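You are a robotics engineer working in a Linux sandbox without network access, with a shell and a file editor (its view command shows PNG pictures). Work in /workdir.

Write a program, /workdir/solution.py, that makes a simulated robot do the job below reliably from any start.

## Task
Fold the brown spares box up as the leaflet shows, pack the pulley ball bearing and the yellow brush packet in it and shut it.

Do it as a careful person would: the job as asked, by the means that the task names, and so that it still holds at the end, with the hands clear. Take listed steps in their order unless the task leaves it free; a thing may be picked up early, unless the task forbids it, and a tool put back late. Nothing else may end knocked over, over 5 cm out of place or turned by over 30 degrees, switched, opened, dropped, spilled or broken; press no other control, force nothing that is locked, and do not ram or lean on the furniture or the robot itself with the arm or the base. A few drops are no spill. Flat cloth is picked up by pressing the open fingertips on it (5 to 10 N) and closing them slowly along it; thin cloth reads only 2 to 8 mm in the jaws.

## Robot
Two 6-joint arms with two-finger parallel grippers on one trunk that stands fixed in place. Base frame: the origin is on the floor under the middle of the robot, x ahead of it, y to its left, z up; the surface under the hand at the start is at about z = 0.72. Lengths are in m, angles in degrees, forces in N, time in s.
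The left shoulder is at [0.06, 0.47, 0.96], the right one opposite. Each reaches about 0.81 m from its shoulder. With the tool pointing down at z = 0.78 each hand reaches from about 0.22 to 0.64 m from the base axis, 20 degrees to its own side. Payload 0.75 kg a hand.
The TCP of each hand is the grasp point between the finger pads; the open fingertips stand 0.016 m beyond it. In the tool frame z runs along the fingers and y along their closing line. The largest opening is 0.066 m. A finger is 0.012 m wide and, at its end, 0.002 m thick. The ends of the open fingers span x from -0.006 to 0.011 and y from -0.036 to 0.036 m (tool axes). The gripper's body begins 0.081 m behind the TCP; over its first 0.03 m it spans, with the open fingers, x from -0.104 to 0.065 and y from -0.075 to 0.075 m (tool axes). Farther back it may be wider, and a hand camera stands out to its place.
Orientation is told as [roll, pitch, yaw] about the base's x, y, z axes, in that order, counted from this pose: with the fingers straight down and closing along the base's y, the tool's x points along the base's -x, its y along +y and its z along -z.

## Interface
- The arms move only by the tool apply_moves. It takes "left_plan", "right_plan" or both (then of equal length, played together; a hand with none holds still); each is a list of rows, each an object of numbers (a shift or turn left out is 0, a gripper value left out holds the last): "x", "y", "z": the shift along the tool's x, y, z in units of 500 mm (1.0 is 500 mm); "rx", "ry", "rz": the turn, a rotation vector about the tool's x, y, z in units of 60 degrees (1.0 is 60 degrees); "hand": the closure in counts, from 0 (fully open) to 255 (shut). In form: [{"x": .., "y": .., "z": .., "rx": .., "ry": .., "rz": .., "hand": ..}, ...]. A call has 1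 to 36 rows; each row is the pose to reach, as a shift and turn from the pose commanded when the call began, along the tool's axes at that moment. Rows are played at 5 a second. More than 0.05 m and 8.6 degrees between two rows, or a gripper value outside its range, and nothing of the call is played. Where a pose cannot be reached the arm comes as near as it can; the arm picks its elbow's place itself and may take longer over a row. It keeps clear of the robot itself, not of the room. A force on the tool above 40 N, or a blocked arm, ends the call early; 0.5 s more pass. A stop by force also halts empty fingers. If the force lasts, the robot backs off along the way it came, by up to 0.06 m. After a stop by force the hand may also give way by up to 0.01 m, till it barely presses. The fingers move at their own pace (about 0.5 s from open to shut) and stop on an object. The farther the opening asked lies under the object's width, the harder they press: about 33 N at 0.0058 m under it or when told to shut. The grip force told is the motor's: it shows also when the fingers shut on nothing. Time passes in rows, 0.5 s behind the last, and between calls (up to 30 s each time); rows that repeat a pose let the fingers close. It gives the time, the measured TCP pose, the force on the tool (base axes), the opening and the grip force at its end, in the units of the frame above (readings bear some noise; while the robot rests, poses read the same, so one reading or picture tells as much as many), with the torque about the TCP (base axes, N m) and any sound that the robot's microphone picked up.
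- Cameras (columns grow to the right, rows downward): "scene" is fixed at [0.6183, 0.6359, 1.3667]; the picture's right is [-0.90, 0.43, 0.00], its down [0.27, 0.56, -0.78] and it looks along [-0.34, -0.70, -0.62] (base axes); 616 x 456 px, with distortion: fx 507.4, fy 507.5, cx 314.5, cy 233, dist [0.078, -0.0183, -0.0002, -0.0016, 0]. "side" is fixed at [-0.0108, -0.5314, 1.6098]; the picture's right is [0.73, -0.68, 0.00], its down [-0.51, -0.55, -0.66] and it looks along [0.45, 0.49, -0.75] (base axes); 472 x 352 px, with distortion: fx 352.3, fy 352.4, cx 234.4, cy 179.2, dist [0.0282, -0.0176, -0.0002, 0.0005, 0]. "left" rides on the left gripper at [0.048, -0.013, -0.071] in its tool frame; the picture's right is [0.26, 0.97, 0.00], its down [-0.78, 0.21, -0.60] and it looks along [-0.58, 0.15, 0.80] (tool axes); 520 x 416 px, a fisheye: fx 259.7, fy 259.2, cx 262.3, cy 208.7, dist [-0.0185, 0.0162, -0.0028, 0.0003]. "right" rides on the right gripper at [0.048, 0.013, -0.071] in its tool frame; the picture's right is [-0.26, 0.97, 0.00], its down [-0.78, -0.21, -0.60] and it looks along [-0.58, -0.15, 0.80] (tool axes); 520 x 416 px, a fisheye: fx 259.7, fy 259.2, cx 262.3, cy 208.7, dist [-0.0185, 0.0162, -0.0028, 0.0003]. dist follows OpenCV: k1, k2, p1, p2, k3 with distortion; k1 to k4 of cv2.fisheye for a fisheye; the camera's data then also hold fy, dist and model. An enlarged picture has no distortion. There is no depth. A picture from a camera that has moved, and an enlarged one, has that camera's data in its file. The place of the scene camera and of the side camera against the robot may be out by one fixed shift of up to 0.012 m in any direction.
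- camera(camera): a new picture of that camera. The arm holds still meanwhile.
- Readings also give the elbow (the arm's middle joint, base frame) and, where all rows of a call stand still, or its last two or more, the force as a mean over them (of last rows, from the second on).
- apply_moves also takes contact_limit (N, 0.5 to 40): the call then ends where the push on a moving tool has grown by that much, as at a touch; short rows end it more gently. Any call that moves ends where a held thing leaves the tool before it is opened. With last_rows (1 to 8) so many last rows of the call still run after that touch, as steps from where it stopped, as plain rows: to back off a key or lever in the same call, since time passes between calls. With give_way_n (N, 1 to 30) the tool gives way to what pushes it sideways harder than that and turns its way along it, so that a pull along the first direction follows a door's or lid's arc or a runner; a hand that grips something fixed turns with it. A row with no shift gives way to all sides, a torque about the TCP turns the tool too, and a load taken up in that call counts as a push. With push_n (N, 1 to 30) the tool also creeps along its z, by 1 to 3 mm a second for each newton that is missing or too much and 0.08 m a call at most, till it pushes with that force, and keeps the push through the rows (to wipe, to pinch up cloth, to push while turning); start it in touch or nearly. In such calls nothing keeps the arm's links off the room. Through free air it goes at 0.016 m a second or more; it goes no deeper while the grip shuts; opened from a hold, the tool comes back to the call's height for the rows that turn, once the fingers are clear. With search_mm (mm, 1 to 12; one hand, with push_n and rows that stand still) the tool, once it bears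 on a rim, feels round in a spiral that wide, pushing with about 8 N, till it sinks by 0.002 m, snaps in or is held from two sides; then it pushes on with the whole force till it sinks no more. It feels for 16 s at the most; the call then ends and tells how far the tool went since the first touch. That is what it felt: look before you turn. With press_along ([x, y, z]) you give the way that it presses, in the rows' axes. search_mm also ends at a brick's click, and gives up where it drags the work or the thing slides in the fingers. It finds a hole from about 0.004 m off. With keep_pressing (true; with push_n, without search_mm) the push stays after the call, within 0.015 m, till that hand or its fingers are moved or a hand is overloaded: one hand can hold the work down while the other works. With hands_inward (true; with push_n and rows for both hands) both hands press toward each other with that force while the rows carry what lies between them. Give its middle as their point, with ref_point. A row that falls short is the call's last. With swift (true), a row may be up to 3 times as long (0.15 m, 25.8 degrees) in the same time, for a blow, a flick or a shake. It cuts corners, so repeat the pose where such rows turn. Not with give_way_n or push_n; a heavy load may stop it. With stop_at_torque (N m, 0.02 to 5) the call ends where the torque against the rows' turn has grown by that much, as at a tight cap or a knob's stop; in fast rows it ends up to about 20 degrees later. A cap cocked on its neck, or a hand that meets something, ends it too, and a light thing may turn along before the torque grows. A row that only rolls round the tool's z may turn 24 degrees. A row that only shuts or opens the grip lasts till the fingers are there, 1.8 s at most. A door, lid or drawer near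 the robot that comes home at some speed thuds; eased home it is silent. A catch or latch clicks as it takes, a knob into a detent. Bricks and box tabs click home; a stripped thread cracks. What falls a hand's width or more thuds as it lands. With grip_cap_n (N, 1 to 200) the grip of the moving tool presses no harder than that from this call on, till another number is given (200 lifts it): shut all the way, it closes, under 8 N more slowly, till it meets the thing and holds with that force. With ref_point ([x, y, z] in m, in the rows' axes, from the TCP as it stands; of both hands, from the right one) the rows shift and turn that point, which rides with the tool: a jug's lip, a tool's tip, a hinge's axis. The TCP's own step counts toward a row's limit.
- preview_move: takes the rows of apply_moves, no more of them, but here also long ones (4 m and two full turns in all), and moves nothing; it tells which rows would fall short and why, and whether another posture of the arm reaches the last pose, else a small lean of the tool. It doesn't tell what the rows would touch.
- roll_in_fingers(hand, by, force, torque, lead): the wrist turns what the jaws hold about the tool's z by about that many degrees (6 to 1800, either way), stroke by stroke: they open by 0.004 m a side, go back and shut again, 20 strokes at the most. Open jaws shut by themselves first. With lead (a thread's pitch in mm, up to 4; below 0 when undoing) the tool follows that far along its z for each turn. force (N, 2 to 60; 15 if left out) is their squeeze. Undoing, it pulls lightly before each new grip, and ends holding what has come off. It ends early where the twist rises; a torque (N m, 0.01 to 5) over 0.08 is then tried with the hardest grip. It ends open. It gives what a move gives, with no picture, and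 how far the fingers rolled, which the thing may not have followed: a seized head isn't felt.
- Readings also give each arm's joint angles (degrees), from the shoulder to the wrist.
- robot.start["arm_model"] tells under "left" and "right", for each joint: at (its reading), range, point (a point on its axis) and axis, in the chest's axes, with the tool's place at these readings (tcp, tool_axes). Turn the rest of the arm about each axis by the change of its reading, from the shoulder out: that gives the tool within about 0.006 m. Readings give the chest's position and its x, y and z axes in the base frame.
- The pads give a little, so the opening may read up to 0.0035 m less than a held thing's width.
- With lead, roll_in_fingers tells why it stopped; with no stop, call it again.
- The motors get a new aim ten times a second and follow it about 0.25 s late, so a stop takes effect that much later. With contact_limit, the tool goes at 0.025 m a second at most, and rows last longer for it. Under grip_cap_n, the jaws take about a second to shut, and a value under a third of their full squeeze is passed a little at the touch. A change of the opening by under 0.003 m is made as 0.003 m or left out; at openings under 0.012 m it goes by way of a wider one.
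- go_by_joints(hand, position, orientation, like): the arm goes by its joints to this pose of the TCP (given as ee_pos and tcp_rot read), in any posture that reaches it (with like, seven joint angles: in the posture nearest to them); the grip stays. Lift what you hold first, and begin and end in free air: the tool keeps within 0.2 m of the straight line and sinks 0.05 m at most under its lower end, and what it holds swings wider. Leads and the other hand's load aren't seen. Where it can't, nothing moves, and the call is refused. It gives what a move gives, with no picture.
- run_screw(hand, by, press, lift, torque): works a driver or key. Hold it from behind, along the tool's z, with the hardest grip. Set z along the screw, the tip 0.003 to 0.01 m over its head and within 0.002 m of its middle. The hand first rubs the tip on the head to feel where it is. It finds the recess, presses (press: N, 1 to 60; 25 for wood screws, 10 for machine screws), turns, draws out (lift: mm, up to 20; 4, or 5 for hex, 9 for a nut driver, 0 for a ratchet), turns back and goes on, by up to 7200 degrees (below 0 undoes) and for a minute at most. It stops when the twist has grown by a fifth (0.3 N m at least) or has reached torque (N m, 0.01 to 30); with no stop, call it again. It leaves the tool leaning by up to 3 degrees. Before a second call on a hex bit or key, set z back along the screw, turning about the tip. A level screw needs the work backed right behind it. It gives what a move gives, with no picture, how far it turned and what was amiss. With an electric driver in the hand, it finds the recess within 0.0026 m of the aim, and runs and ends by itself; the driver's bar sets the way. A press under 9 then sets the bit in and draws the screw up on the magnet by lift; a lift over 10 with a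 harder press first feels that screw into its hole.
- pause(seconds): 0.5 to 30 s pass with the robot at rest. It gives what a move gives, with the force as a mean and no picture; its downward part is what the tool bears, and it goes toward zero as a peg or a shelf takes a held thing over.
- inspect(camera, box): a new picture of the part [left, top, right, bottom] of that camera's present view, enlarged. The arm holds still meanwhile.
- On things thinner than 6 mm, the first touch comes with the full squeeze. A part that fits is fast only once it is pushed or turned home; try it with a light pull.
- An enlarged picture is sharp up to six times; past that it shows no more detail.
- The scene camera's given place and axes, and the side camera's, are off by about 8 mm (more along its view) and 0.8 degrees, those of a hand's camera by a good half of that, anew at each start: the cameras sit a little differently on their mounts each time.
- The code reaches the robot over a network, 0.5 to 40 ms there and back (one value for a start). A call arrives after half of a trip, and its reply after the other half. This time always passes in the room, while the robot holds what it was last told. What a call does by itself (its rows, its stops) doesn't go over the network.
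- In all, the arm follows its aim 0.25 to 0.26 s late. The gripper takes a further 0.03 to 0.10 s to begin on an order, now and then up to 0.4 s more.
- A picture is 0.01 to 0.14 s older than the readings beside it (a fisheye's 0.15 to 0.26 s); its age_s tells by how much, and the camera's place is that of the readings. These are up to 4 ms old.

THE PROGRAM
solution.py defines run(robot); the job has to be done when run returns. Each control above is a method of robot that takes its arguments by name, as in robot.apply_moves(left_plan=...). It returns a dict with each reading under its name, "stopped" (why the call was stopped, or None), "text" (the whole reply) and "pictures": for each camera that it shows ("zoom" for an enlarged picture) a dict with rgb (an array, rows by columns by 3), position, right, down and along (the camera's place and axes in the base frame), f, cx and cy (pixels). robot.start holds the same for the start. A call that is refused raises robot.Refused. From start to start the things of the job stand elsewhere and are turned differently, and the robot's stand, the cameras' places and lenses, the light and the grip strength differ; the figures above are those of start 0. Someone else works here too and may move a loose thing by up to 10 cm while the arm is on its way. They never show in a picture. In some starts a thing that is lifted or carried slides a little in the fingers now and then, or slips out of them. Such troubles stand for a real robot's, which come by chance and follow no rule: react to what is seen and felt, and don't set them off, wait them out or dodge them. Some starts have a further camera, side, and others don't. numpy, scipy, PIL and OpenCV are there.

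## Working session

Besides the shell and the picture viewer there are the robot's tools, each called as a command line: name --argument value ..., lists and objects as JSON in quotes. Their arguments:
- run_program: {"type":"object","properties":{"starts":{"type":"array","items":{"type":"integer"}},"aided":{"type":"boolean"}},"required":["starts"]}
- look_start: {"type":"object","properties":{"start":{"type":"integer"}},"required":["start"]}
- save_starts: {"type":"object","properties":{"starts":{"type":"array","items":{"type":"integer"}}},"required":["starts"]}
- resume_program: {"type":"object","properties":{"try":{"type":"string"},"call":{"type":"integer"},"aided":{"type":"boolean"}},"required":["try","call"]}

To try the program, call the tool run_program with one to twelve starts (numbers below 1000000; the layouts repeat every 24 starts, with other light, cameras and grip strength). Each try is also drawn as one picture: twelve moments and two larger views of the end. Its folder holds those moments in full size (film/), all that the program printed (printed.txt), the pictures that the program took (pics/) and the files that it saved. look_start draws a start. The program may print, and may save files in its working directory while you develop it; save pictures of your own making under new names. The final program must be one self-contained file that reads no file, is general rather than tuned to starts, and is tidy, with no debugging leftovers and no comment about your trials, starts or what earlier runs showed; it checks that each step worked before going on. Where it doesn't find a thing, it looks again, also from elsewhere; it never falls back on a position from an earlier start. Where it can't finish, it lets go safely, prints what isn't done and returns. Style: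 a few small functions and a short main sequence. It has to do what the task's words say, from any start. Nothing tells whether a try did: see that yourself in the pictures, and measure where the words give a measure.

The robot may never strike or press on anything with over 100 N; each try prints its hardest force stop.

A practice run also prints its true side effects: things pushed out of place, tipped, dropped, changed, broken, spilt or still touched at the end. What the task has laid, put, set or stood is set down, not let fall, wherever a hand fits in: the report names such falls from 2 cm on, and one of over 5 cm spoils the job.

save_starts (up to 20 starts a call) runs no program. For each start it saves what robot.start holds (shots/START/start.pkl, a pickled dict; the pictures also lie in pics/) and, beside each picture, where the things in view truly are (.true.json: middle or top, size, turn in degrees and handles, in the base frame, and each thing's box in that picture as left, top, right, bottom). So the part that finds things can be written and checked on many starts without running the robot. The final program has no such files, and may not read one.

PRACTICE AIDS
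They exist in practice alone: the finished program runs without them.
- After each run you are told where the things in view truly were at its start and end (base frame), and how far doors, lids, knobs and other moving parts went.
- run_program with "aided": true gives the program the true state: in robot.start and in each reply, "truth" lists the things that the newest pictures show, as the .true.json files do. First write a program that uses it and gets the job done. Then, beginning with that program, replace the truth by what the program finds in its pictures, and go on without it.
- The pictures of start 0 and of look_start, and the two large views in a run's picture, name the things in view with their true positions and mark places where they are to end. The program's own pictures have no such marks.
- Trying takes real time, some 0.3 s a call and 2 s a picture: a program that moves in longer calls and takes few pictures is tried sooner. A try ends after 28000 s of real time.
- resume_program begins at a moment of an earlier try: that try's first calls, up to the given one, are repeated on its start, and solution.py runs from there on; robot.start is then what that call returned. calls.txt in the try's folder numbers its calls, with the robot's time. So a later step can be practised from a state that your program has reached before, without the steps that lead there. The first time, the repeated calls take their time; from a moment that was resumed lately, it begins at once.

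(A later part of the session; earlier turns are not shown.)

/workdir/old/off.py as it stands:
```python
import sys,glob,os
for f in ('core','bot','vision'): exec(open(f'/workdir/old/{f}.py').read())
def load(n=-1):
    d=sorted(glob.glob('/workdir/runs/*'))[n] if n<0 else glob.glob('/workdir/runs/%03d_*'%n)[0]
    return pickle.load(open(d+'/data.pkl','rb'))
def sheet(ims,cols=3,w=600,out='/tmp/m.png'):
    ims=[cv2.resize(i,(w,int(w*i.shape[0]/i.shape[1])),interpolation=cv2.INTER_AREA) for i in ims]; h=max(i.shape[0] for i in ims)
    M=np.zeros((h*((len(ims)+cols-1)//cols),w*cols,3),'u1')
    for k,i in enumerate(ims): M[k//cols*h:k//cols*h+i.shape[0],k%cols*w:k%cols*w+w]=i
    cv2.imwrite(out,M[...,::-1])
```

```bash
cd /workdir && cat src/i_main.py src/e_job.py; cat dev/e_roll.py
```

```text
# ---------------------------------------------------------------- the job

def is_folded(job, name):
    return job.angles.get(name, 0) > {"flap": 39, "left wing": 89, "right wing": 89}.get(name, 76)


def is_bent(job, name):
    return job.angles.get(name, 0) > 22 and edge_height(job, name) > 45


def is_rolled(job, _):
    return job.locked and job.angles["front"] > 78 and job.angles["rim"] + job.angles["inner"] > 140


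def is_raised(job, _):
    return job.angles.get("back", 0) > 26 and job.angles["back"] + job.angles["lid"] > 31


def is_shut(job, _):
    return abs(job.angles["back"] - 88) < 9 and abs(job.angles["back"] + job.angles["lid"] - 180) < 9


# place: where the box stands for the step; creases: those that the step may move
Step = namedtuple("Step", "what place act done subject creases", defaults=[()])
SIDES_PLACE, EARS_PLACE, FRONT_PLACE = on_table(320, 10, 0), on_table(385, 0, 90), on_table(335, 20, 90)
FLAP_PLACE, WINGS_PLACE, LID_PLACE = on_table(335, -25, 85), on_table(275, 80, -12), on_table(315, 0, 80)
STEPS = [
    *[Step(f"set the {thing.name} aside", None, set_aside, is_aside, thing) for thing in (BEARING, PACKET)],
    *[Step(f"fold up the {s} side", SIDES_PLACE, fold_panel, is_folded, f"{s} side",
           (f"{s} side", f"{s} front ear", f"{s} back ear")) for s in ("left", "right")],
    *[Step(f"fold in the {s} {end} ear", place, fold_ear, is_folded, f"{s} {end} ear", (f"{s} {end} ear",))
      for s, place in (("left", EARS_PLACE), ("right", FRONT_PLACE)) for end in ("front", "back")],
    Step("fold up the front wall", FRONT_PLACE, fold_panel, is_bent, "front", ("front", "rim", "inner")),
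    Step("roll the inner wall in", FRONT_PLACE, roll_wall, is_rolled, "inner", ("front", "rim", "inner")),
    Step("fold up the flap", FLAP_PLACE, fold_panel, is_folded, "flap", ("flap",)),
    *[Step(f"fold up the {s} wing", WINGS_PLACE, fold_panel, is_folded, f"{s} wing", (f"{s} wing",))
      for s in ("right", "left")],
    *[Step(f"pack the {thing.name}", WINGS_PLACE, pack, is_packed, thing) for thing in (BEARING, PACKET)],
    Step("raise the lid", LID_PLACE, raise_lid, is_raised, "lid", ("back", "lid")),
    Step("shut the lid", LID_PLACE, shut_lid, is_shut, "lid", ("back", "lid", "flap"))]


def tried(job, action):
    """Whether an action ran to its end; if not, the hands have backed off."""
    try:
        action()
        return True
    except (Trouble, job.hands.robot.Refused) as trouble:
        print("Trouble:", trouble)
        job.hands.back_off()
        return False


def accomplish(job, step):
    """Do a step and look at what came of it, again if need be; tells whether it is done."""
    def act():
        if step.place is not None:
            bring_box(job, step.place)
        step.act(job, step.subject)

    def check():
        if step.place is not None:
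            job.look(step.creases)
        if isinstance(step.subject, Thing):
            job.find(step.subject)

    for _ in range(7):
        if step.done(job, step.subject):
            return True
        tried(job, act)
        if not (tried(job, check) or tried(job, check)):
            return False
    return step.done(job, step.subject)


def run(robot):
    job, todo = Job(robot), list(STEPS)
    if tried(job, job.survey) or tried(job, job.survey):
        while todo and accomplish(job, todo[0]):
            del todo[0]
    tried(job, lambda: job.arrive({}))
    print("Not done: " + ", ".join(step.what for step in todo) if todo else "The box is folded, packed and shut.")
# ---------------------------------------------------------------- what is known of the job

Thing = namedtuple("Thing", "name sight width grips slot")     # grips: turns of the hand that can hold it
BEARING = Thing("bearing", sight_bearing, 52, range(0, 360, 45), (8, 32))
PACKET = Thing("packet", sight_packet, 38, (0, 180), (8, -32))
CLEARLY = 0.55
CALIBRATION_VIEWS = np.array([[47, 23, 111, 59, 20, -99], [58, 57, 45, -28, 64, -103], [44, 54, 49, 49, 87, 9],
                              [40, 20, 106, 22, 76, 30], [43, 23, 114, 69, 32, 91], [62, 55, 45, -26, 78, 124],
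                              [67, 31, 97, -67, 45, 16]], float)
LOOKOUTS = [(300, 260), (300, -260), (430, 300), (430, -300), (320, 60), (320, -60)]


class Job:
    """The hands, the table, and what was last seen of the box and of the things to pack."""

    def __init__(self, robot):
        self.hands = Hands(robot)
        self.top = self.room = self.box = None
        self.angles, self.bends, self.things, self.locked = {}, {}, {}, False

    def arrive(self, goals, jaws=()):
        """Swing the hands over the box and down to their goals; a hand with no goal goes to rest."""
        hands, height = self.hands, max(135, self.height() + 55)
        ends = {arm: arm.posture(goals[arm]) if arm in goals else PARK for arm in hands.arms}
        if any(q is None for q in ends.values()):
            raise Trouble("a hand cannot reach its place")
        for arm in hands.arms:
            if arm.unsure:
                hands.jump(arm, arm.raised(arm.goal_q, height))
        hands.play({arm: arm.swing(arm.raised(arm.goal_q, height)) for arm in hands.arms})
        for arm, opening in zip(goals, jaws):
            arm.jaws = opening
        inward = {arm: arm.side * (arm.goal - arm.forward(q))[1, 3] for arm, q in ends.items()}
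        waits = {arm: 6 * [arm.sent] * bool(inward[hands.other(arm)] < min(inward[arm], -30)) for arm in ends}
        hands.play({arm: waits[arm] + arm.swing(arm.raised(q, height)) + arm.swing(q) for arm, q in ends.items()})

    def height(self):
        return blank_shape(np.eye(4), self.angles)[..., 2].max()

    def easiest(self, options):
        """Of options (arm, poses, ...), the one that its arm runs through with most to spare."""
        margins = [arm.ease(poses, self.room) for arm, poses, *_ in options]
        if max(margins) < -3:
            raise Trouble("no hand can get there")
        return options[int(np.argmax(margins))]

    def view(self, spots, height=190):
        """Pictures from above spots of the table, given per arm."""
        height = max(height, self.height() + 60)
        self.arrive({arm: pose([x, y, TABLE + height], DOWN) for arm, (x, y) in spots.items()}, (WIDE, WIDE))
        return [sorted_out(self.hands.picture(arm)) for arm in spots]

    def survey(self):
        """Look at the flat blank from many sides: this calibrates the arms and maps the table."""
        hands, raw = self.hands, []
        for arm in hands.arms:
            hands.jump(arm, PARK)
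            arm.jaws = WIDE
        for arm in hands.arms:
            for q in CALIBRATION_VIEWS:
                hands.play({arm: arm.swing(q)})
                raw.append(hands.picture(arm))
            hands.play({arm: arm.swing(PARK)})
        box = calibrate_on_blank(hands.arms, raw)
        for arm in hands.arms:
            arm.reset(arm.sent)
        pictures = [sorted_out(p) for p in raw]
        self.box, self.top = box, table_top(pictures)
        standing = sum(1 * p["white"] - p["table"] for p in pictures) > 0
        self.room = distance_to(binary_opening(standing & self.top & (filled(blank_shape(box, {})) == 0), iterations=6))
        for thing in (BEARING, PACKET):
            self.spot(thing, pictures) or self.find(thing)

    def look(self, changed=()):
        """See where the box is and how its creases stand; the changed ones may have any angle."""
        angles = {**dict.fromkeys(changed, 0), **self.angles}
        x, y = np.clip(blank_shape(self.box, angles).mean((0, 1))[:2], (300, -60), (385, 75))
        for back, spread, height in ((10, 115, 190), (40, 170, 250)):
            pictures = self.view({arm: (x - back, y + arm.side * spread) for arm in self.hands.arms}, height)
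            if seen := see_box(pictures, self.top, self.box, angles, changed):
                self.box, self.angles = seen
                return
        raise Trouble("the box is not to be seen")

    def spot(self, thing, pictures):
        """Note where a thing lies, if one of the pictures shows it clearly."""
        clarity, T = max((thing.sight(p, self.top & seen_steeply(p)) for p in pictures), key=lambda sight: sight[0])
        if clarity > CLEARLY:
            before = heading(self.things.get(thing, T))
            self.things[thing] = on_table(*T[:2, 3], before + (heading(T) - before + 90) % 180 - 90)
        return clarity > CLEARLY

    def find(self, thing):
        """Look for a thing where it should be, then all over the table."""
        expected = [self.things[thing][:2, 3] - (15, 0)] if thing in self.things else []
        for x, y in expected + LOOKOUTS:
            arm = self.hands.left if y > 0 else self.hands.right
            if self.spot(thing, self.view({arm: (np.clip(x, 270, 430), y)})):
                return
        raise Trouble(f"the {thing.name} is not to be seen")


def calibrate_on_blank(arms, raw):
    """Calibrate the arms from pictures of the flat blank, and give its pose; each round brings in more pictures."""
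    for _ in range(3):
        pictures = [sorted_out(p) for p in raw]
        views, shots = views_of("card", pictures, table_top(pictures)), []
        box = search(lambda T: blank_shape(T, {}), views, 300, range(0, 360, 30))
        for picture, view in zip(pictures, views):
            seeming = match_box([view], box, {})[0]
            [edges] = fit_edges([picture], seeming, {}, camera_doubt=(12, 4), reaches=(16, 10, 6, 3))[2]
            if len(edges[0]) > 40 and purity(blank_shape(seeming, {}), [view]) > 0.85:
                shots.append((picture, edges))
        while shots:
            box, misfits = calibrate(arms, shots, box)
            if max(misfits) < 1.5:
                break
            del shots[np.argmax(misfits)]
    if any(sum(p["arm"] is arm for p, _ in shots) < 4 for arm in arms):
        raise Trouble("the flat blank is not to be seen")
    return box


def experiment(j):
    tried(j,lambda: roll_wall(j,0)); j.look(("front","rim","inner"))
```

```bash
cd /workdir && cat dev/dbg.py dev/harness.py dev/rt.py dev/summ.py; cat src/c_blank.py
```

```text
import pickle, json, time, contextlib, traceback
np.set_printoptions(suppress=True,linewidth=200)
TRUTHNAME={'front':'front wall','rim':'wall top','inner':'inner wall','back':'back wall','lid':'lid','flap':'lid flap'}
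for w in('left ','right '): TRUTHNAME.update({w+'side':w+'side',w+'front ear':w+'front ear',w+'back ear':w+'back ear',w+'wing':w+'lid wing'})
THINGNAME={'bearing':'pulley ball bearing','packet':'yellow brush packet'}
def short(n): return ''.join(w[0] for w in n.split()).upper() if ' ' in n else n
def truth_box(tr):
    b=tr['brown spares box']; return on_table(b['centre'][0]*1000,b['centre'][1]*1000,b['yaw']+90),{n:tr[t]['now'] for n,t in TRUTHNAME.items() if t in tr}
def xyh(B): return np.r_[B[:2,3],rotvec(B[:3,:3])[2]].round(1)
class Spy:
    """wraps the robot: keeps truth, pictures and a call count"""
    def __init__(s,robot):
        s.r=robot; s.start=robot.start; s.Refused=robot.Refused; s.truth={}; s.pics=[]; s.n=0; s.log=[]; s.job=None; s.marks={}; s.note(robot.start,'start',{})
    def note(s,r,name,kw):
        for t in r.get('truth',[]): s.truth[t['name'].replace('brown spares box ','')]=t
        s.last=r if 'left_ee_pos' in r else s.last
        e=dict({k:v for k,v in r.items() if k not in('pictures','truth','text','arm_model')},call=name,n=s.n)
        if s.job: e['goal']={a.name:(a.goal,np.array(a.force),a.offset) for a in s.job.hands.arms}
        if s.truth: e['truth']=(xyh(truth_box(s.truth)[0]),truth_box(s.truth)[1],s.truth['brown spares box']['tilt'])
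        s.log.append(e)
        for k in('heard','stopped'):
            if r.get(k): print('  * call',s.n,k,r[k][11:75] if k=='stopped' else r[k])
        for k in r:
            if 'short' in k: print('  * call',s.n,k,r[k])
    def __getattr__(s,name):
        def call(**kw):
            r=getattr(s.r,name)(**kw); s.n+=1; s.note(r,name,kw); return r
        return call
    def mark(s,name):
        j=s.job; st={k:v for k,v in j.__dict__.items() if k not in('hands','things','top','room')}
        s.marks[name]=pickle.dumps(dict(arms=[a.__dict__ for a in j.hands.arms],truth=s.truth,n=s.n,job=st,things={t.name:T for t,T in j.things.items()}))
def _wrap(cls,name,after):
    f=getattr(cls,name)
    def g(self,*a,**k):
        r=f(self,*a,**k); after(self,r,*a,**k); return r
    setattr(cls,name,g)
_ROBOT=None; _LAST={}
def _picture(h,p,arm): _ROBOT.pics.append(dict(p,rgb=cv2.imencode('.png',p['rgb'])[1],arm=arm.name,n=_ROBOT.n,truth=dict(_ROBOT.truth)))
def _look(j,r,changed=()):
    tr=_ROBOT.truth; ta=truth_box(tr)[1] if tr else {}
    show=[n for n in j.angles if n in changed or abs(j.angles[n]-ta.get(n,j.angles[n]))>4]
    print('  #%d look'%_ROBOT.n,xyh(j.box),('off %s'%(xyh(j.box)-xyh(truth_box(tr)[0])).round(1) if tr else ''),'pur %.2f'%_LAST['purity'],' '.join('%s=%.0f'%(short(n),j.angles[n])+('(%.0f)'%ta[n] if n in ta else '') for n in show))
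def _spot(j,ok,thing,pics):
    t=_ROBOT.truth.get(THINGNAME[thing.name]); T=j.things.get(thing)
    print('  #%d spot'%_ROBOT.n,thing.name,'%.2f'%max(thing.sight(p,j.top&seen_steeply(p))[0] for p in pics),xyh(T) if ok else 'NO',('off %s %.0f'%((T[:2,3]-np.array(t['centre'][:2])*1000).round(1),(heading(T)-t['yaw']+90)%180-90 if thing is PACKET else 0) if ok and t else ''))
def _survey(j,r):
    print('  #%d survey'%_ROBOT.n,xyh(j.box),('off %s'%(xyh(j.box)-xyh(truth_box(_ROBOT.truth)[0])).round(1) if _ROBOT.truth else ''),'misfit',np.round(_LAST['misfit'],1))
_wrap(Hands,'picture',_picture); _wrap(Job,'look',_look); _wrap(Job,'spot',_spot); _wrap(Job,'survey',_survey)
_purity,_calibrate,_accomplish,_run,_init=purity,calibrate,accomplish,run,Job.__init__
import builtins
def print(*a,**k): builtins.print(*[str(x)[:60] if a[0] in('Trouble:','While backing off:') else x for x in a],**k)
def purity(*a): _LAST['purity']=_purity(*a); return _LAST['purity']
def calibrate(*a): r=_calibrate(*a); _LAST['misfit']=r[1]; return r
def _jinit(j,robot): _init(j,robot); robot.job=j
Job.__init__=_jinit
def accomplish(job,step):
    k=[s.what for s in STEPS].index(step.what)
    if k>LAST: return False
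    _ROBOT.mark(k); print('STEP',k,step.what,'call',_ROBOT.n,'t=%.0f'%_ROBOT.last['clock']); sys.stdout.flush()
    return _accomplish(job,step)
def resumed(spy,run,k):
    import glob
    d=pickle.load(open(glob.glob('/workdir/runs/%s*'%run)[0]+'/data.pkl','rb')); m=pickle.loads(d['marks'][k])
    h=Hands.__new__(Hands); h.robot=spy; h.arms=[]; h.clicks=0
    for a in m['arms']: arm=Arm.__new__(Arm); arm.__dict__.update(a); h.arms.append(arm)
    h.left,h.right=h.arms; j=spy.job=Job.__new__(Job); j.bends={}; j.__dict__.update(m['job']); j.hands=h; j.top,j.room=d['maps']
    j.things={t:m['things'][t.name] for t in(BEARING,PACKET)}; spy.n=m['n']; spy.truth={**m['truth'],**spy.truth} if spy.truth else {}
    return j
import sys
def run(robot):
    global _ROBOT
    with open('log.txt','w') as f, contextlib.redirect_stdout(f):
        spy=_ROBOT=Spy(robot); t0=time.time()
        try:
            if RESUME:
                j=resumed(spy,*RESUME)
                if 'experiment' in globals(): experiment(j)
                else:
                    for st in STEPS[RESUME[1]:]:
                        if not accomplish(j,st): print('Not done',st.what); break
                    j.arrive({})
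            else: _run(spy)
        except Exception: traceback.print_exc(file=f)
        print('calls',spy.n,'sim',round(spy.last['clock']),'real',round(time.time()-t0),'cpu',round(time.process_time()),time.strftime('%H:%M:%S'))
        if spy.truth: print('END',' '.join('%s=%.0f'%(short(n),a) for n,a in truth_box(spy.truth)[1].items()))
        if spy.job: spy.mark('end'); pickle.dump(dict(log=spy.log,pics=spy.pics,marks=spy.marks,maps=(spy.job.top,spy.job.room)),open('data.pkl','wb'))
exec(open('/workdir/dev/off.py').read())
import io,re
d=load(sys.argv[4] if len(sys.argv)>4 else -1); f=io.StringIO()
with contextlib.redirect_stdout(f): globals()[sys.argv[1]+'trace'](d,int(sys.argv[2]),int(sys.argv[3]))
print(re.sub(r' +',' ',f.getvalue()).replace('[ ','['))
import sys,glob,re
# summ.py RUN: one line per start, then whatever looks odd
for r in sorted(glob.glob('/workdir/runs/%s_*'%sys.argv[1])):
    L=[re.sub(r' +',' ',l.strip()).replace('[ ','[') for l in open(r+'/log.txt')]; out=[]; odd=[]; k='s'
    for l in L:
        if l.startswith('STEP'): k=l.split()[1]; out.append('|%s@%s'%(k,l.split()[-2]))
        elif ' look ' in l:
            a=re.sub(r'.*pur \S+','',l).split(); key={'2':'LS','3':'RS','4':'LFE','5':'LBE','6':'RFE','7':'RBE','8':'front|rim|inner','9':'front|rim|inner','10':'flap','11':'RW','12':'LW','15':'back|lid','16':'back|lid|flap'}.get(k,'-')
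            v='/'.join(re.sub(r'.*\((.*)\)|.*=(.*)',lambda m:m[1] or m[2],x) for x in a if re.match('(%s)='%key,x))
            if v: out.append(v)
            off=re.search(r'off \[(.*?)\]',l)
            if off and max(abs(float(x)) for x in off[1].split())>7: odd.append(l)
        elif 'click' in l: out.append('c'*l.count('click'))
        elif 'left the tool' in l and k in('9','16') or ' spot ' in l and 'NO' not in l or 'survey' in l or l.startswith('Trouble: stopped'): pass
        elif l.startswith('calls') or l.startswith('The box is'): out.append(l[:30])
        else: odd.append(k+': '+l[:150])
    print('==',r[14:],' '.join(out)); [print('   ',l) for l in odd]
# ---------------------------------------------------------------- the blank

HALF = 1.5   # half the card's thickness, and the height of the creases


def panel_table():
    """name: (parent, a point on the crease, crease axis, convex outline when flat)."""
    def across(u0, v0, u1, v1):
        return [(u0, v0), (u0, -v0), (u1, -v1), (u1, v1)]

    panels = {
        "floor": (None, (0, 0), X, across(-61.5, 81.5, 61.5, 81.5)),
        "front": ("floor", (-61.5, 0), Y, across(-100.6, 82.9, -61.5, 82.9)),
        "rim": ("front", (-100.6, 0), Y, across(-107.4, 79, -100.6, 79)),
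        "inner": ("rim", (-107.4, 0), Y, across(-144, 75.8, -107.4, 78.6)),
        "back": ("floor", (61.5, 0), -Y, across(61.5, 81.5, 100.6, 81.5)),
        "lid": ("back", (100.6, 0), -Y, across(100.6, 78.2, 213.5, 78.2)),
        "flap": ("lid", (213.5, 0), -Y, across(213.5, 72.7, 244.5, 60.8))}
    for s, side in ((1, "left "), (-1, "right ")):
        for name, parent, (u, v), axis, outline in (
                ("side", "floor", (0, 81.5), s * X, [(-58.5, 120.6), (-58.5, 81.5), (58.5, 81.5), (58.5, 120.6)]),
                ("front ear", side + "side", (-58.2, 0), Y,
                 [(-108.2, 108.4), (-108.2, 84.8), (-58.2, 84.8), (-58.2, 118.7), (-88.1, 118.7)]),
                ("back ear", side + "side", (58.2, 0), -Y,
                 [(58.2, 119), (58.2, 85.3), (104.2, 85.3), (104.2, 109), (84.3, 119)]),
                ("wing", "lid", (0, 77), s * X, [(106.6, 77), (207, 77), (194.9, 108.6), (140.8, 108.6),
                                                 (128.7, 102.3), (118.7, 95.7), (111.8, 89.4), (107.8, 83.5)]),
                ("tab", "inner", (0, 0), Y, [(-146.8, 60.3), (-146.8, 29.5), (-144, 27.5), (-144, 62.1)])):
            panels[side + name] = (parent, (u, s * v), axis, [(a, s * b) for a, b in outline[::s]])
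    return panels


PANELS = panel_table()
CORNERS = np.array([[(u, v, HALF) for u, v in (outline + outline[-1:] * 4)[:8]] for *_, outline in PANELS.values()])


def panel_frames(angles):
    """Pose of every panel in the box frame, for crease angles given by name."""
    frames = {None: np.eye(4)}
    for name, (parent, point, axis, _) in PANELS.items():
        angle = angles.get(name, 0)
        frames[name] = frames[parent] @ about(np.array([*point, HALF]), axis, angle) if angle else frames[parent]
    return np.array([frames[name] for name in PANELS])


def outlines():
    """Points along the outlines (panel, place, direction, outward normal) and each panel's half planes."""
    samples, planes = [], []
    for index, (_, _, _, outline) in enumerate(PANELS.values()):
        corners = np.array(outline)
        edges = np.roll(corners, -1, 0) - corners
        lengths = np.linalg.norm(edges, axis=1)
        along = edges / lengths[:, None]
        outward = np.c_[along[:, 1], -along[:, 0]]
        planes.append((outward, (outward * corners).sum(1)))
        for corner, edge, count, a, o in zip(corners, edges, (lengths / 5).astype(int), along, outward):
            samples += [[index, *(corner + edge * (k + 0.5) / count), HALF, *a, 0, *o, 0] for k in range(count)]
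    samples = np.array(samples)
    return samples[:, 0].astype(int), samples[:, 1:4], samples[:, 4:7], samples[:, 7:], planes


OWNER, SPOTS, ALONG, OUTWARD, PLANES = outlines()


def placed(frames, points):
    return np.einsum("nij,nj->ni", frames[:, :3, :3], points) + frames[:, :3, 3]


def blank_shape(box, angles):
    """The corners of every panel."""
    frames = box @ panel_frames(angles)
    return np.einsum("nij,nkj->nki", frames[:, :3, :3], CORNERS) + frames[:, None, :3, 3]


def first_hit(frames, eye, points, grow=0.0):
    """The share of the way from eye to each point at which the ray first meets card (inf if never)."""
    share = np.full(len(points), np.inf)
    for frame, (normals, limits) in zip(frames, PLANES):
        local = inv(frame)
        origin = apply(local, eye)
        rays = apply(local, points) - origin
        t = (HALF + np.sign(origin[2] - HALF) * HALF - origin[2]) / (rays[:, 2] + 1e-9)
        inside = ((origin[:2] + t[:, None] * rays[:, :2]) @ normals.T <= limits + grow).all(1)
        share = np.where(inside & (t > 0), np.minimum(share, t), share)
    return share
```

```bash
cd /workdir && cat src/g_lid.py src/h_things.py; ls runs | tail -20; python dev/rt.py roll 0 40 runs/067_start26 2>&1 | tail -40
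```

```text
# ---------------------------------------------------------------- the lid
# Points are (outwards, up) from the crease between floor and back wall.

BACKING = 3, 27      # where a finger backs the upright back wall


def on_lid(back, lid, along, out):
    return np.add(arc(WALL, back), arc(along, back + lid)) + arc(out, back + lid - 90) + (0, HALF)


def on_flap(lid, flap, along, out):
    return on_lid(90, lid, LID, 0) + arc(along, 90 + lid + flap) + arc(out, lid + flap)


def hold_tray(job, left_goal, opening):
    """Bring the left hand to a pose, and hold the tray down by its right side with the other."""
    hands = job.hands
    grasp = job.box @ fingertip_at(np.array([-30, -82, 27]), leaning(180, 40, 90))
    job.arrive({hands.right: up(grasp, 50), hands.left: left_goal}, (30, opening))
    pinch(hands, hands.right, grasp)
    hands.move(hands.right, grasp, -12 * Z, least=3)


def release_tray(hands):
    grasp = hands.right.goal
    hands.move(hands.right, grasp, least=2)
    hands.grip(hands.right, 24)
    hands.move(hands.right, grasp @ pose(-60 * Z), step=10)


def raise_lid(job, _):
    """Pinch the flap and lift the lid by it, pulling outwards so that it is the back wall's crease that gives."""
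    hands, frame = job.hands, job.box @ pose([61.5, 0, 0])
    back, lid, flap = (job.angles.get(name, 0) for name in ("back", "lid", "flap"))

    def holding(back, lid, slope, depth=16):
        x, z = on_lid(back, lid, LID, 0) + arc(depth, slope := min(slope, 104))
        return frame @ fingertip_at(np.array([x, 0, z]), leaning(0, 90 - slope, 0))

    slope = back + lid + max(flap, 48)
    hold_tray(job, holding(back, lid, slope, 70), 26)
    pinch(hands, hands.left, holding(back, lid, slope))
    path = [(b, max(0, b / 2 - 20), max(slope, 50 + b), np.interp(b, (40, 70), (3, 0)))
            for b in np.r_[np.arange(back + lid, 80, 8), 80, 80]] + [(60, 15, 104, 0), (42, 10, 104, 0)]
    hands.play({hands.left: [row for b, l, s, pull in path for row in hands.left.line(
        holding(b, l, s), frame[:3, :3] @ np.insert(arc(pull, b), 1, 0), step=8, least=3)]})
    check_pinch(hands.left)
    hands.grip(hands.left, 40)
    hands.move(hands.left, holding(42, 10, 104, 70), step=10)
    release_tray(hands)
    job.angles.update(back=40, lid=10)


def claw_lid(job, frame):
    """Push the lid over with the left hand's upper finger till its lower one backs the upright back wall.

    The right hand holds the tray, then stops it from sliding on. Gives the frame of the box as it was felt."""
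    def clear_of_table(back, lid, out):
        along = next((s for s in range(56, 112, 4) if on_lid(back, lid, s, out)[1] > 56), 112)
        return on_lid(back, lid, along, out)

    hands, back, lid = job.hands, job.angles["back"], job.angles["lid"]
    stroke = Stroke(hands, hands.left, frame, 0, 40, WIDE, outer=False)
    hold_tray(job, stroke.at(*on_lid(back, lid, 150, 30)), WIDE)
    stroke.go(on_lid(back, lid, 110, 30), clear_of_table(back, lid, 15), step=12)
    for back, lid in (back + 4, lid + 2), (max(66, back + 8), min(lid + 6, 42)), (82, min(lid + 10, 42)), (90, 34):
        stroke.go((*clear_of_table(back, lid, 3.5), *arc(3, back + lid + 85)), step=6)
    stroke.go(clear_of_table(90, 38, 3.5), least=3)
    release_tray(hands)
    stop = pressing_pose(job.box, (-74, 0), heading(job.box) + 205, 40)
    hands.right.jaws = 0
    hands.move(hands.right, [up(stop, 60) @ pose(-40 * Z), stop @ pose(-30 * Z)])
    press(hands, {hands.right: stop}, 12)
    stroke.go((*on_lid(90, 50, 56, 3.5), -2, -1), step=6)
    backer = claw(hands, frame, 60)
    backer.go((*BACKING, -4, -1), (*BACKING, -8, -1), (*BACKING, -8, -1), least=4)
    frame = frame @ pose((backer.tip()[0] - BACKING[0]) * X)
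    claw(hands, frame, 57).go(BACKING, least=3)
    hands.move(hands.right, [stop, stop @ pose(-60 * Z)], least=2)
    return frame


def claw(hands, frame, lid):
    """The left hand's lower finger, with the hand tilted so that the upper one keeps the lid at an angle."""
    c, s = arc(1, lid)
    return Stroke(hands, hands.left, frame, 0, np.degrees(np.arccos((3 * c - 13.6 * s - 2.5) / WIDE)) - lid, WIDE)


def claw_height(hands):
    return apply(hands.left.pose, FINGERTIP - WIDE / 2 * Y)[2] - TABLE


def tuck_flap(job, frame):
    """Squeeze the springy flap towards the clawing left hand and lead it down behind the front wall."""
    hands, flap = job.hands, np.clip(job.angles["flap"], 40, 75)
    left, right = hands.left, hands.right
    hook, extra = Stroke(hands, right, frame, 0, -35, 0), 0
    hands.move(right, [hook.at(-185, 70), hook.at(-170, 125), hook.at(*on_flap(57, flap, 30, 25))])
    hands.play({right: hook.line(*on_flap(57, flap, 26, 4), step=6), left: claw(hands, frame, 57).line(*BACKING)})
    for lid, flap in ((57, flap + 12), (57, max(76, flap + 15)), (58, 91), (59, 104), (65, 104), (70, 104), (74.5, 104)):
        point, backer = on_flap(lid, flap, 26, 4), claw(hands, frame, lid)
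        for _ in range(3):
            fx, fz = arc((flap - 30) / 12 / np.sin(np.radians(flap)) + extra, lid - 90)
            hands.play({right: hook.line(*point, fx, fz, least=4), left: backer.line(*BACKING, -fx, least=4)})
            short = point[0] - BACKING[0] - (hook.tip() - backer.tip())[0]
            extra += np.clip(short / 4, -1.5, 1.5)
            if abs(short) < 1.5:
                break
    for lid, force in (80, 6), (82, 8), (84, 10):
        hands.play({left: claw(hands, frame, lid).line(*BACKING, -fx, -force, least=5)})
        if claw_height(hands) < 53:
            break
    else:
        raise Trouble("the flap has not gone in behind the front wall")
    hands.play({right: right.line([hook.at(*point + (-4, 2)), hook.at(*point + (-30, 30))], least=3),
                left: claw(hands, frame, 80).line(*BACKING, -1, -5, least=4)})


def shut_lid(job, _):
    """Close the lid with the left hand, tuck its flap in with the right one, and press it flush."""
    hands, frame = job.hands, job.box @ pose([61.5, 0, 0])
    frame = claw_lid(job, frame)
    tuck_flap(job, frame)
    for lid, force in ((84, 6), (87, 7), (89, 8), (91, 10), (93, 13)):
        presser = claw(hands, frame, lid)
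        hands.play({hands.left: presser.line(*BACKING, -1, -force, least=4)})
        if claw_height(hands) < WALL + 5.5:
            break
    hands.wait(3)
    hands.move(hands.left, hands.left.goal, least=3)
    hands.play({hands.left: presser.line(9, 35, step=3) + presser.line(12, 90)})
    job.angles.update(back=88, lid=92, flap=86)


# ---------------------------------------------------------------- the things to pack

GRIP_HEIGHT = 5      # of the fingertips above a held thing's foot
OVER_WALLS = 49


def carry_path(job, thing, goal):
    """Poses of a thing on its way to a goal: close above the table, and higher only where it must be."""
    tall = [apply(T, PACKET_FACES[:1]) for other, T in job.things.items() if other != thing]
    room = distance_to(sum(filled(polygons) for polygons in tall + [blank_shape(job.box, {})] * job.locked))
    begin = job.things[thing]
    path = [up(T, TABLE - T[2, 3] + (OVER_WALLS if read_map(room, T[:3, 3]) < 65 else 9))
            for T in between(begin, goal, 2 + int(apart(begin, goal) / 15))]
    return [up(begin, 5), *path, up(goal, 8)]


def carry(job, thing, goal):
    """Pick a thing up and set it down at a goal, turned whichever way suits the arm."""
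    hands, seen = job.hands, job.things[thing]
    options = []
    for lean in (0, 20, -20):
        for grip in thing.grips:
            hold = fingertip_at(GRIP_HEIGHT * Z, leaning(grip, lean, 90))
            for turn in (0, 50, -50) if thing is PACKET else (0,):
                end = pose(goal, rot(Z, heading(seen) + turn))
                poses = [T @ hold for T in (up(seen, 70), *between(seen, end, 3))]
                options += [(arm, poses, hold, end) for arm in hands.arms if arm.side * seen[1, 3] > -120]
    arm, poses, hold, end = job.easiest(options)
    job.arrive({arm: poses[0]}, [WIDE])
    if not job.spot(thing, [sorted_out(hands.picture(arm))]) or apart(seen, job.things[thing]) > 25:
        raise Trouble(f"the {thing.name} is no longer where it was")
    hands.move(arm, [up(job.things[thing], 35) @ hold, job.things[thing] @ hold], step=10)
    hands.grip(arm, 0, cap=20)
    for poses, step in ((carry_path(job, thing, end), 15), ([end], 3)):
        if abs(arm.opening - thing.width) > 6:
            raise Trouble(f"the {thing.name} is not in the hand")
        hands.move(arm, [T @ hold for T in poses], step=step, carrying=True)
    hands.grip(arm, min(WIDE, arm.opening + 12))
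    let_go(hands, arm)
    job.things[thing] = end


def work_room(job):
    """A map of the distance to all the table that the blank will pass over."""
    places = [job.box] + [step.place for step in STEPS if step.place is not None]
    passed = [blank_shape(B, {}) for a, b in zip(places, places[1:]) if a is not b for B in between(a, b, 8)]
    return distance_to(filled(np.concatenate(passed)))


def is_aside(job, thing):
    return read_map(work_room(job), job.things[thing][:3, 3]) > 90


def set_aside(job, thing):
    """Put a thing on the nearest free spot that the folding does not need."""
    free = (work_room(job) > 110) & (distance_to(job.top) < -50) & (job.room > 90) & (abs(GRID[..., 0] - 420) < 140)
    for other, T in job.things.items():
        free &= other == thing or np.linalg.norm(GRID - T[:3, 3], axis=2) > 110
    if not free.any():
        raise Trouble("there is no free spot on the table")
    carry(job, thing, GRID[free][np.linalg.norm(GRID[free] - job.things[thing][:3, 3], axis=1).argmin()])


def is_packed(job, thing):
    u, v, _ = (inv(job.box) @ job.things[thing])[:3, 3]
    return -14 < u < 34 and abs(v) < 46


def pack(job, thing):
    carry(job, thing, apply(job.box, [*thing.slot, 2]))


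062_start29
062_start30
062_start31
062_start32
062_start38
062_start43
063_start26
064_start26
065_start26
066_start27
066_start33
066_start34
066_start35
066_start36
066_start37
066_start39
066_start40
066_start41
066_start45
067_start26
Traceback (most recent call last):
  File "/workdir/dev/rt.py", line 3, in <module>
    d=load(sys.argv[4] if len(sys.argv)>4 else -1); f=io.StringIO()
  File "<string>", line 6, in load
  File "<string>", line 3, in rundir
IndexError: list index out of range
```

```bash
cd /workdir && cat dev/off.py; python dev/rt.py roll 0 400 067_start26 2>&1 | tail -50
```

```text
import sys,glob,os,pickle,json,time
for f in sorted(glob.glob('/workdir/src/*.py'))+['/workdir/dev/dbg.py']: exec(compile(open(f).read(),f,'exec'))
def rundir(n=-1): return sorted(glob.glob('/workdir/runs/*'))[n] if isinstance(n,int) else glob.glob('/workdir/runs/%s'%n)[0]
def load(n=-1):
    """data of a run, with its arms (d['arms']) and usable pictures"""
    d=pickle.load(open(rundir(n)+'/data.pkl','rb')); d['marks']={k:pickle.loads(m) for k,m in d['marks'].items()}; d['arms']={}
    for a in d['marks']['end']['arms']: arm=d['arms'][a['name']]=Arm.__new__(Arm); arm.__dict__.update(a)
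    for p in d['pics']: p['rgb']=cv2.imdecode(p['rgb'],1); p['arm']=d['arms'][p['arm']]
    return d
def start(s): return pickle.load(open(f'/workdir/shots/{s}/start.pkl','rb'))
def sheet(ims,cols=3,w=600,out='/tmp/m.png'):
    ims=[cv2.resize(i,(w,int(w*i.shape[0]/i.shape[1])),interpolation=cv2.INTER_AREA if i.shape[1]>w else cv2.INTER_CUBIC) for i in ims]; h=max(i.shape[0] for i in ims)
    M=np.zeros((h*((len(ims)+cols-1)//cols),w*cols,3),'u1')
    for k,i in enumerate(ims): M[k//cols*h:k//cols*h+i.shape[0],k%cols*w:k%cols*w+w]=i
    cv2.imwrite(out,M[...,::-1])
def overlay(p,box,ang,k=2):
    im=cv2.resize(p['rgb'],None,fx=k,fy=k,interpolation=cv2.INTER_CUBIC); F=box@panel_frames(ang)
    for u in project(p,p['arm'].eye(p['readings']),placed(F[OWNER],SPOTS)): cv2.circle(im,tuple(((u+.5)*k).astype(int).clip(-9999,9999).tolist()),1,(255,255,255),-1)
    return im
def trace(d,first,last,names='lr',keys=()):
    """fingertip middle (actual, goal) in the true box frame per call"""
    for e in d['log']:
        if first<=e['n']<=last and 'left_opening' in e:
            B=on_table(*e['truth'][0]) if 'truth' in e else np.eye(4); out=[]
            for a in d['arms'].values():
                if a.name[0] in names: a.read(e); out+=[a.name[0],apply(inv(B)@a.pose,FINGERTIP).round().astype(int),apply(inv(B)@e['goal'][a.name][0],FINGERTIP).round().astype(int),'F',(B[:3,:3].T@e[a.name+'_force']).round().astype(int),'op%.0f'%a.opening]
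            print(e['n'],*out,*([e['truth'][0].round().astype(int),'tilt',e['truth'][2],[round(e['truth'][1][k]) for k in keys]] if 'truth' in e else []))
def rubs(d,name,first,last):
    """polar tip of the outer finger about the true crease"""
    f=FOLDS[name]; a=d['arms'][f.worker]; out=[]
    keys=[name] if name!='front' else ['front','rim','inner']
    for e in d['log']:
        if first<=e['n']<=last and 'left_opening' in e and 'truth' in e:
            a.read(e); F=on_table(*e['truth'][0])@pose([*f.crease[:2],0],rot(Z,f.crease[2]))
            t=apply(inv(F)@a.pose,FINGERTIP+(1 if f.spin==0 else -1)*a.opening/2*Y); fo=F[:3,:3].T@e[a.name+'_force']
            out.append('%d:(%.0f,%.1f)F%.0f,%.0f|%s'%(e['n'],t[0],t[2],fo[0],fo[2],'/'.join('%.0f'%e['truth'][1][k] for k in keys)))
    print(name,' '.join(out))
def lidtrace(d,first,last):
    """fingertips about the true back crease: left upper, left lower, right middle; and the flap's root and edge"""
    L,R=d['arms']['left'],d['arms']['right']
    for e in d['log']:
        if first<=e['n']<=last and 'left_opening' in e:
            L.read(e); R.read(e); F=on_table(*e['truth'][0])@pose([61.5,0,0]); a=e['truth'][1]; b,l,f=a['back'],a['lid'],a['flap']
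            t=lambda T,k,o: apply(inv(F)@T,FINGERTIP+k*o/2*Y)[::2].round().astype(int)
            root=on_lid(b,l,LID,0)
            print(e['n'],'Lup',t(L.pose,-1,L.opening),'Llo',t(L.pose,1,L.opening),t(e['goal']['left'][0],1,L.opening),'F',(F[:3,:3].T@e['left_force'])[::2].round().astype(int),'R',t(R.pose,0,0),t(e['goal']['right'][0],0,0),'F',(F[:3,:3].T@e['right_force'])[::2].round().astype(int),'| %.0f %.0f %.0f'%(b,l,f),root.round().astype(int),(root+arc(31,b+l+f)).round().astype(int),e['truth'][0].round().astype(int),'t',e['truth'][2])
def rolltrace(d,first,last):
    R=d['arms']['right']
    for e in d['log']:
        if first<=e['n']<=last and 'left_opening' in e:
            R.read(e); F=on_table(*e['truth'][0])@pose([-61.5,0,0],rot(Z,180)); a=e['truth'][1]; f,r,i=a['front'],a['rim'],a['inner']
            t=lambda T,k: apply(inv(F)@T,FINGERTIP+k*R.opening/2*Y)[::2].round().astype(int); c=np.add(arc(39.1,f),(0,1.5)); h=c+arc(6.8,f+r)
            print(e['n'],'lead',t(R.pose,1),t(e['goal']['right'][0],1),'trail',t(R.pose,-1),'F',(F[:3,:3].T@e['right_force'])[::2].round().astype(int),'op%.0f'%R.opening,'| %.0f %.0f %.0f ear %.0f'%(f,r,i,a['left front ear']),'hinge',h.round().astype(int),'edge',(h+arc(36.6,f+r+i)).round().astype(int),e['truth'][0].round().astype(int),'t',e['truth'][2],e.get('heard') or '')
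Traceback (most recent call last):
  File "/workdir/dev/rt.py", line 4, in <module>
    with contextlib.redirect_stdout(f): globals()[sys.argv[1]+'trace'](d,int(sys.argv[2]),int(sys.argv[3]))
                                        ~~~~~~~~~~~~~~~~~~~~~~~~~~~~~~^^^^^^^^^^^^^^^^^^^^^^^^^^^^^^^^^^^^^
  File "<string>", line 53, in rolltrace
KeyError: 'goal'
```

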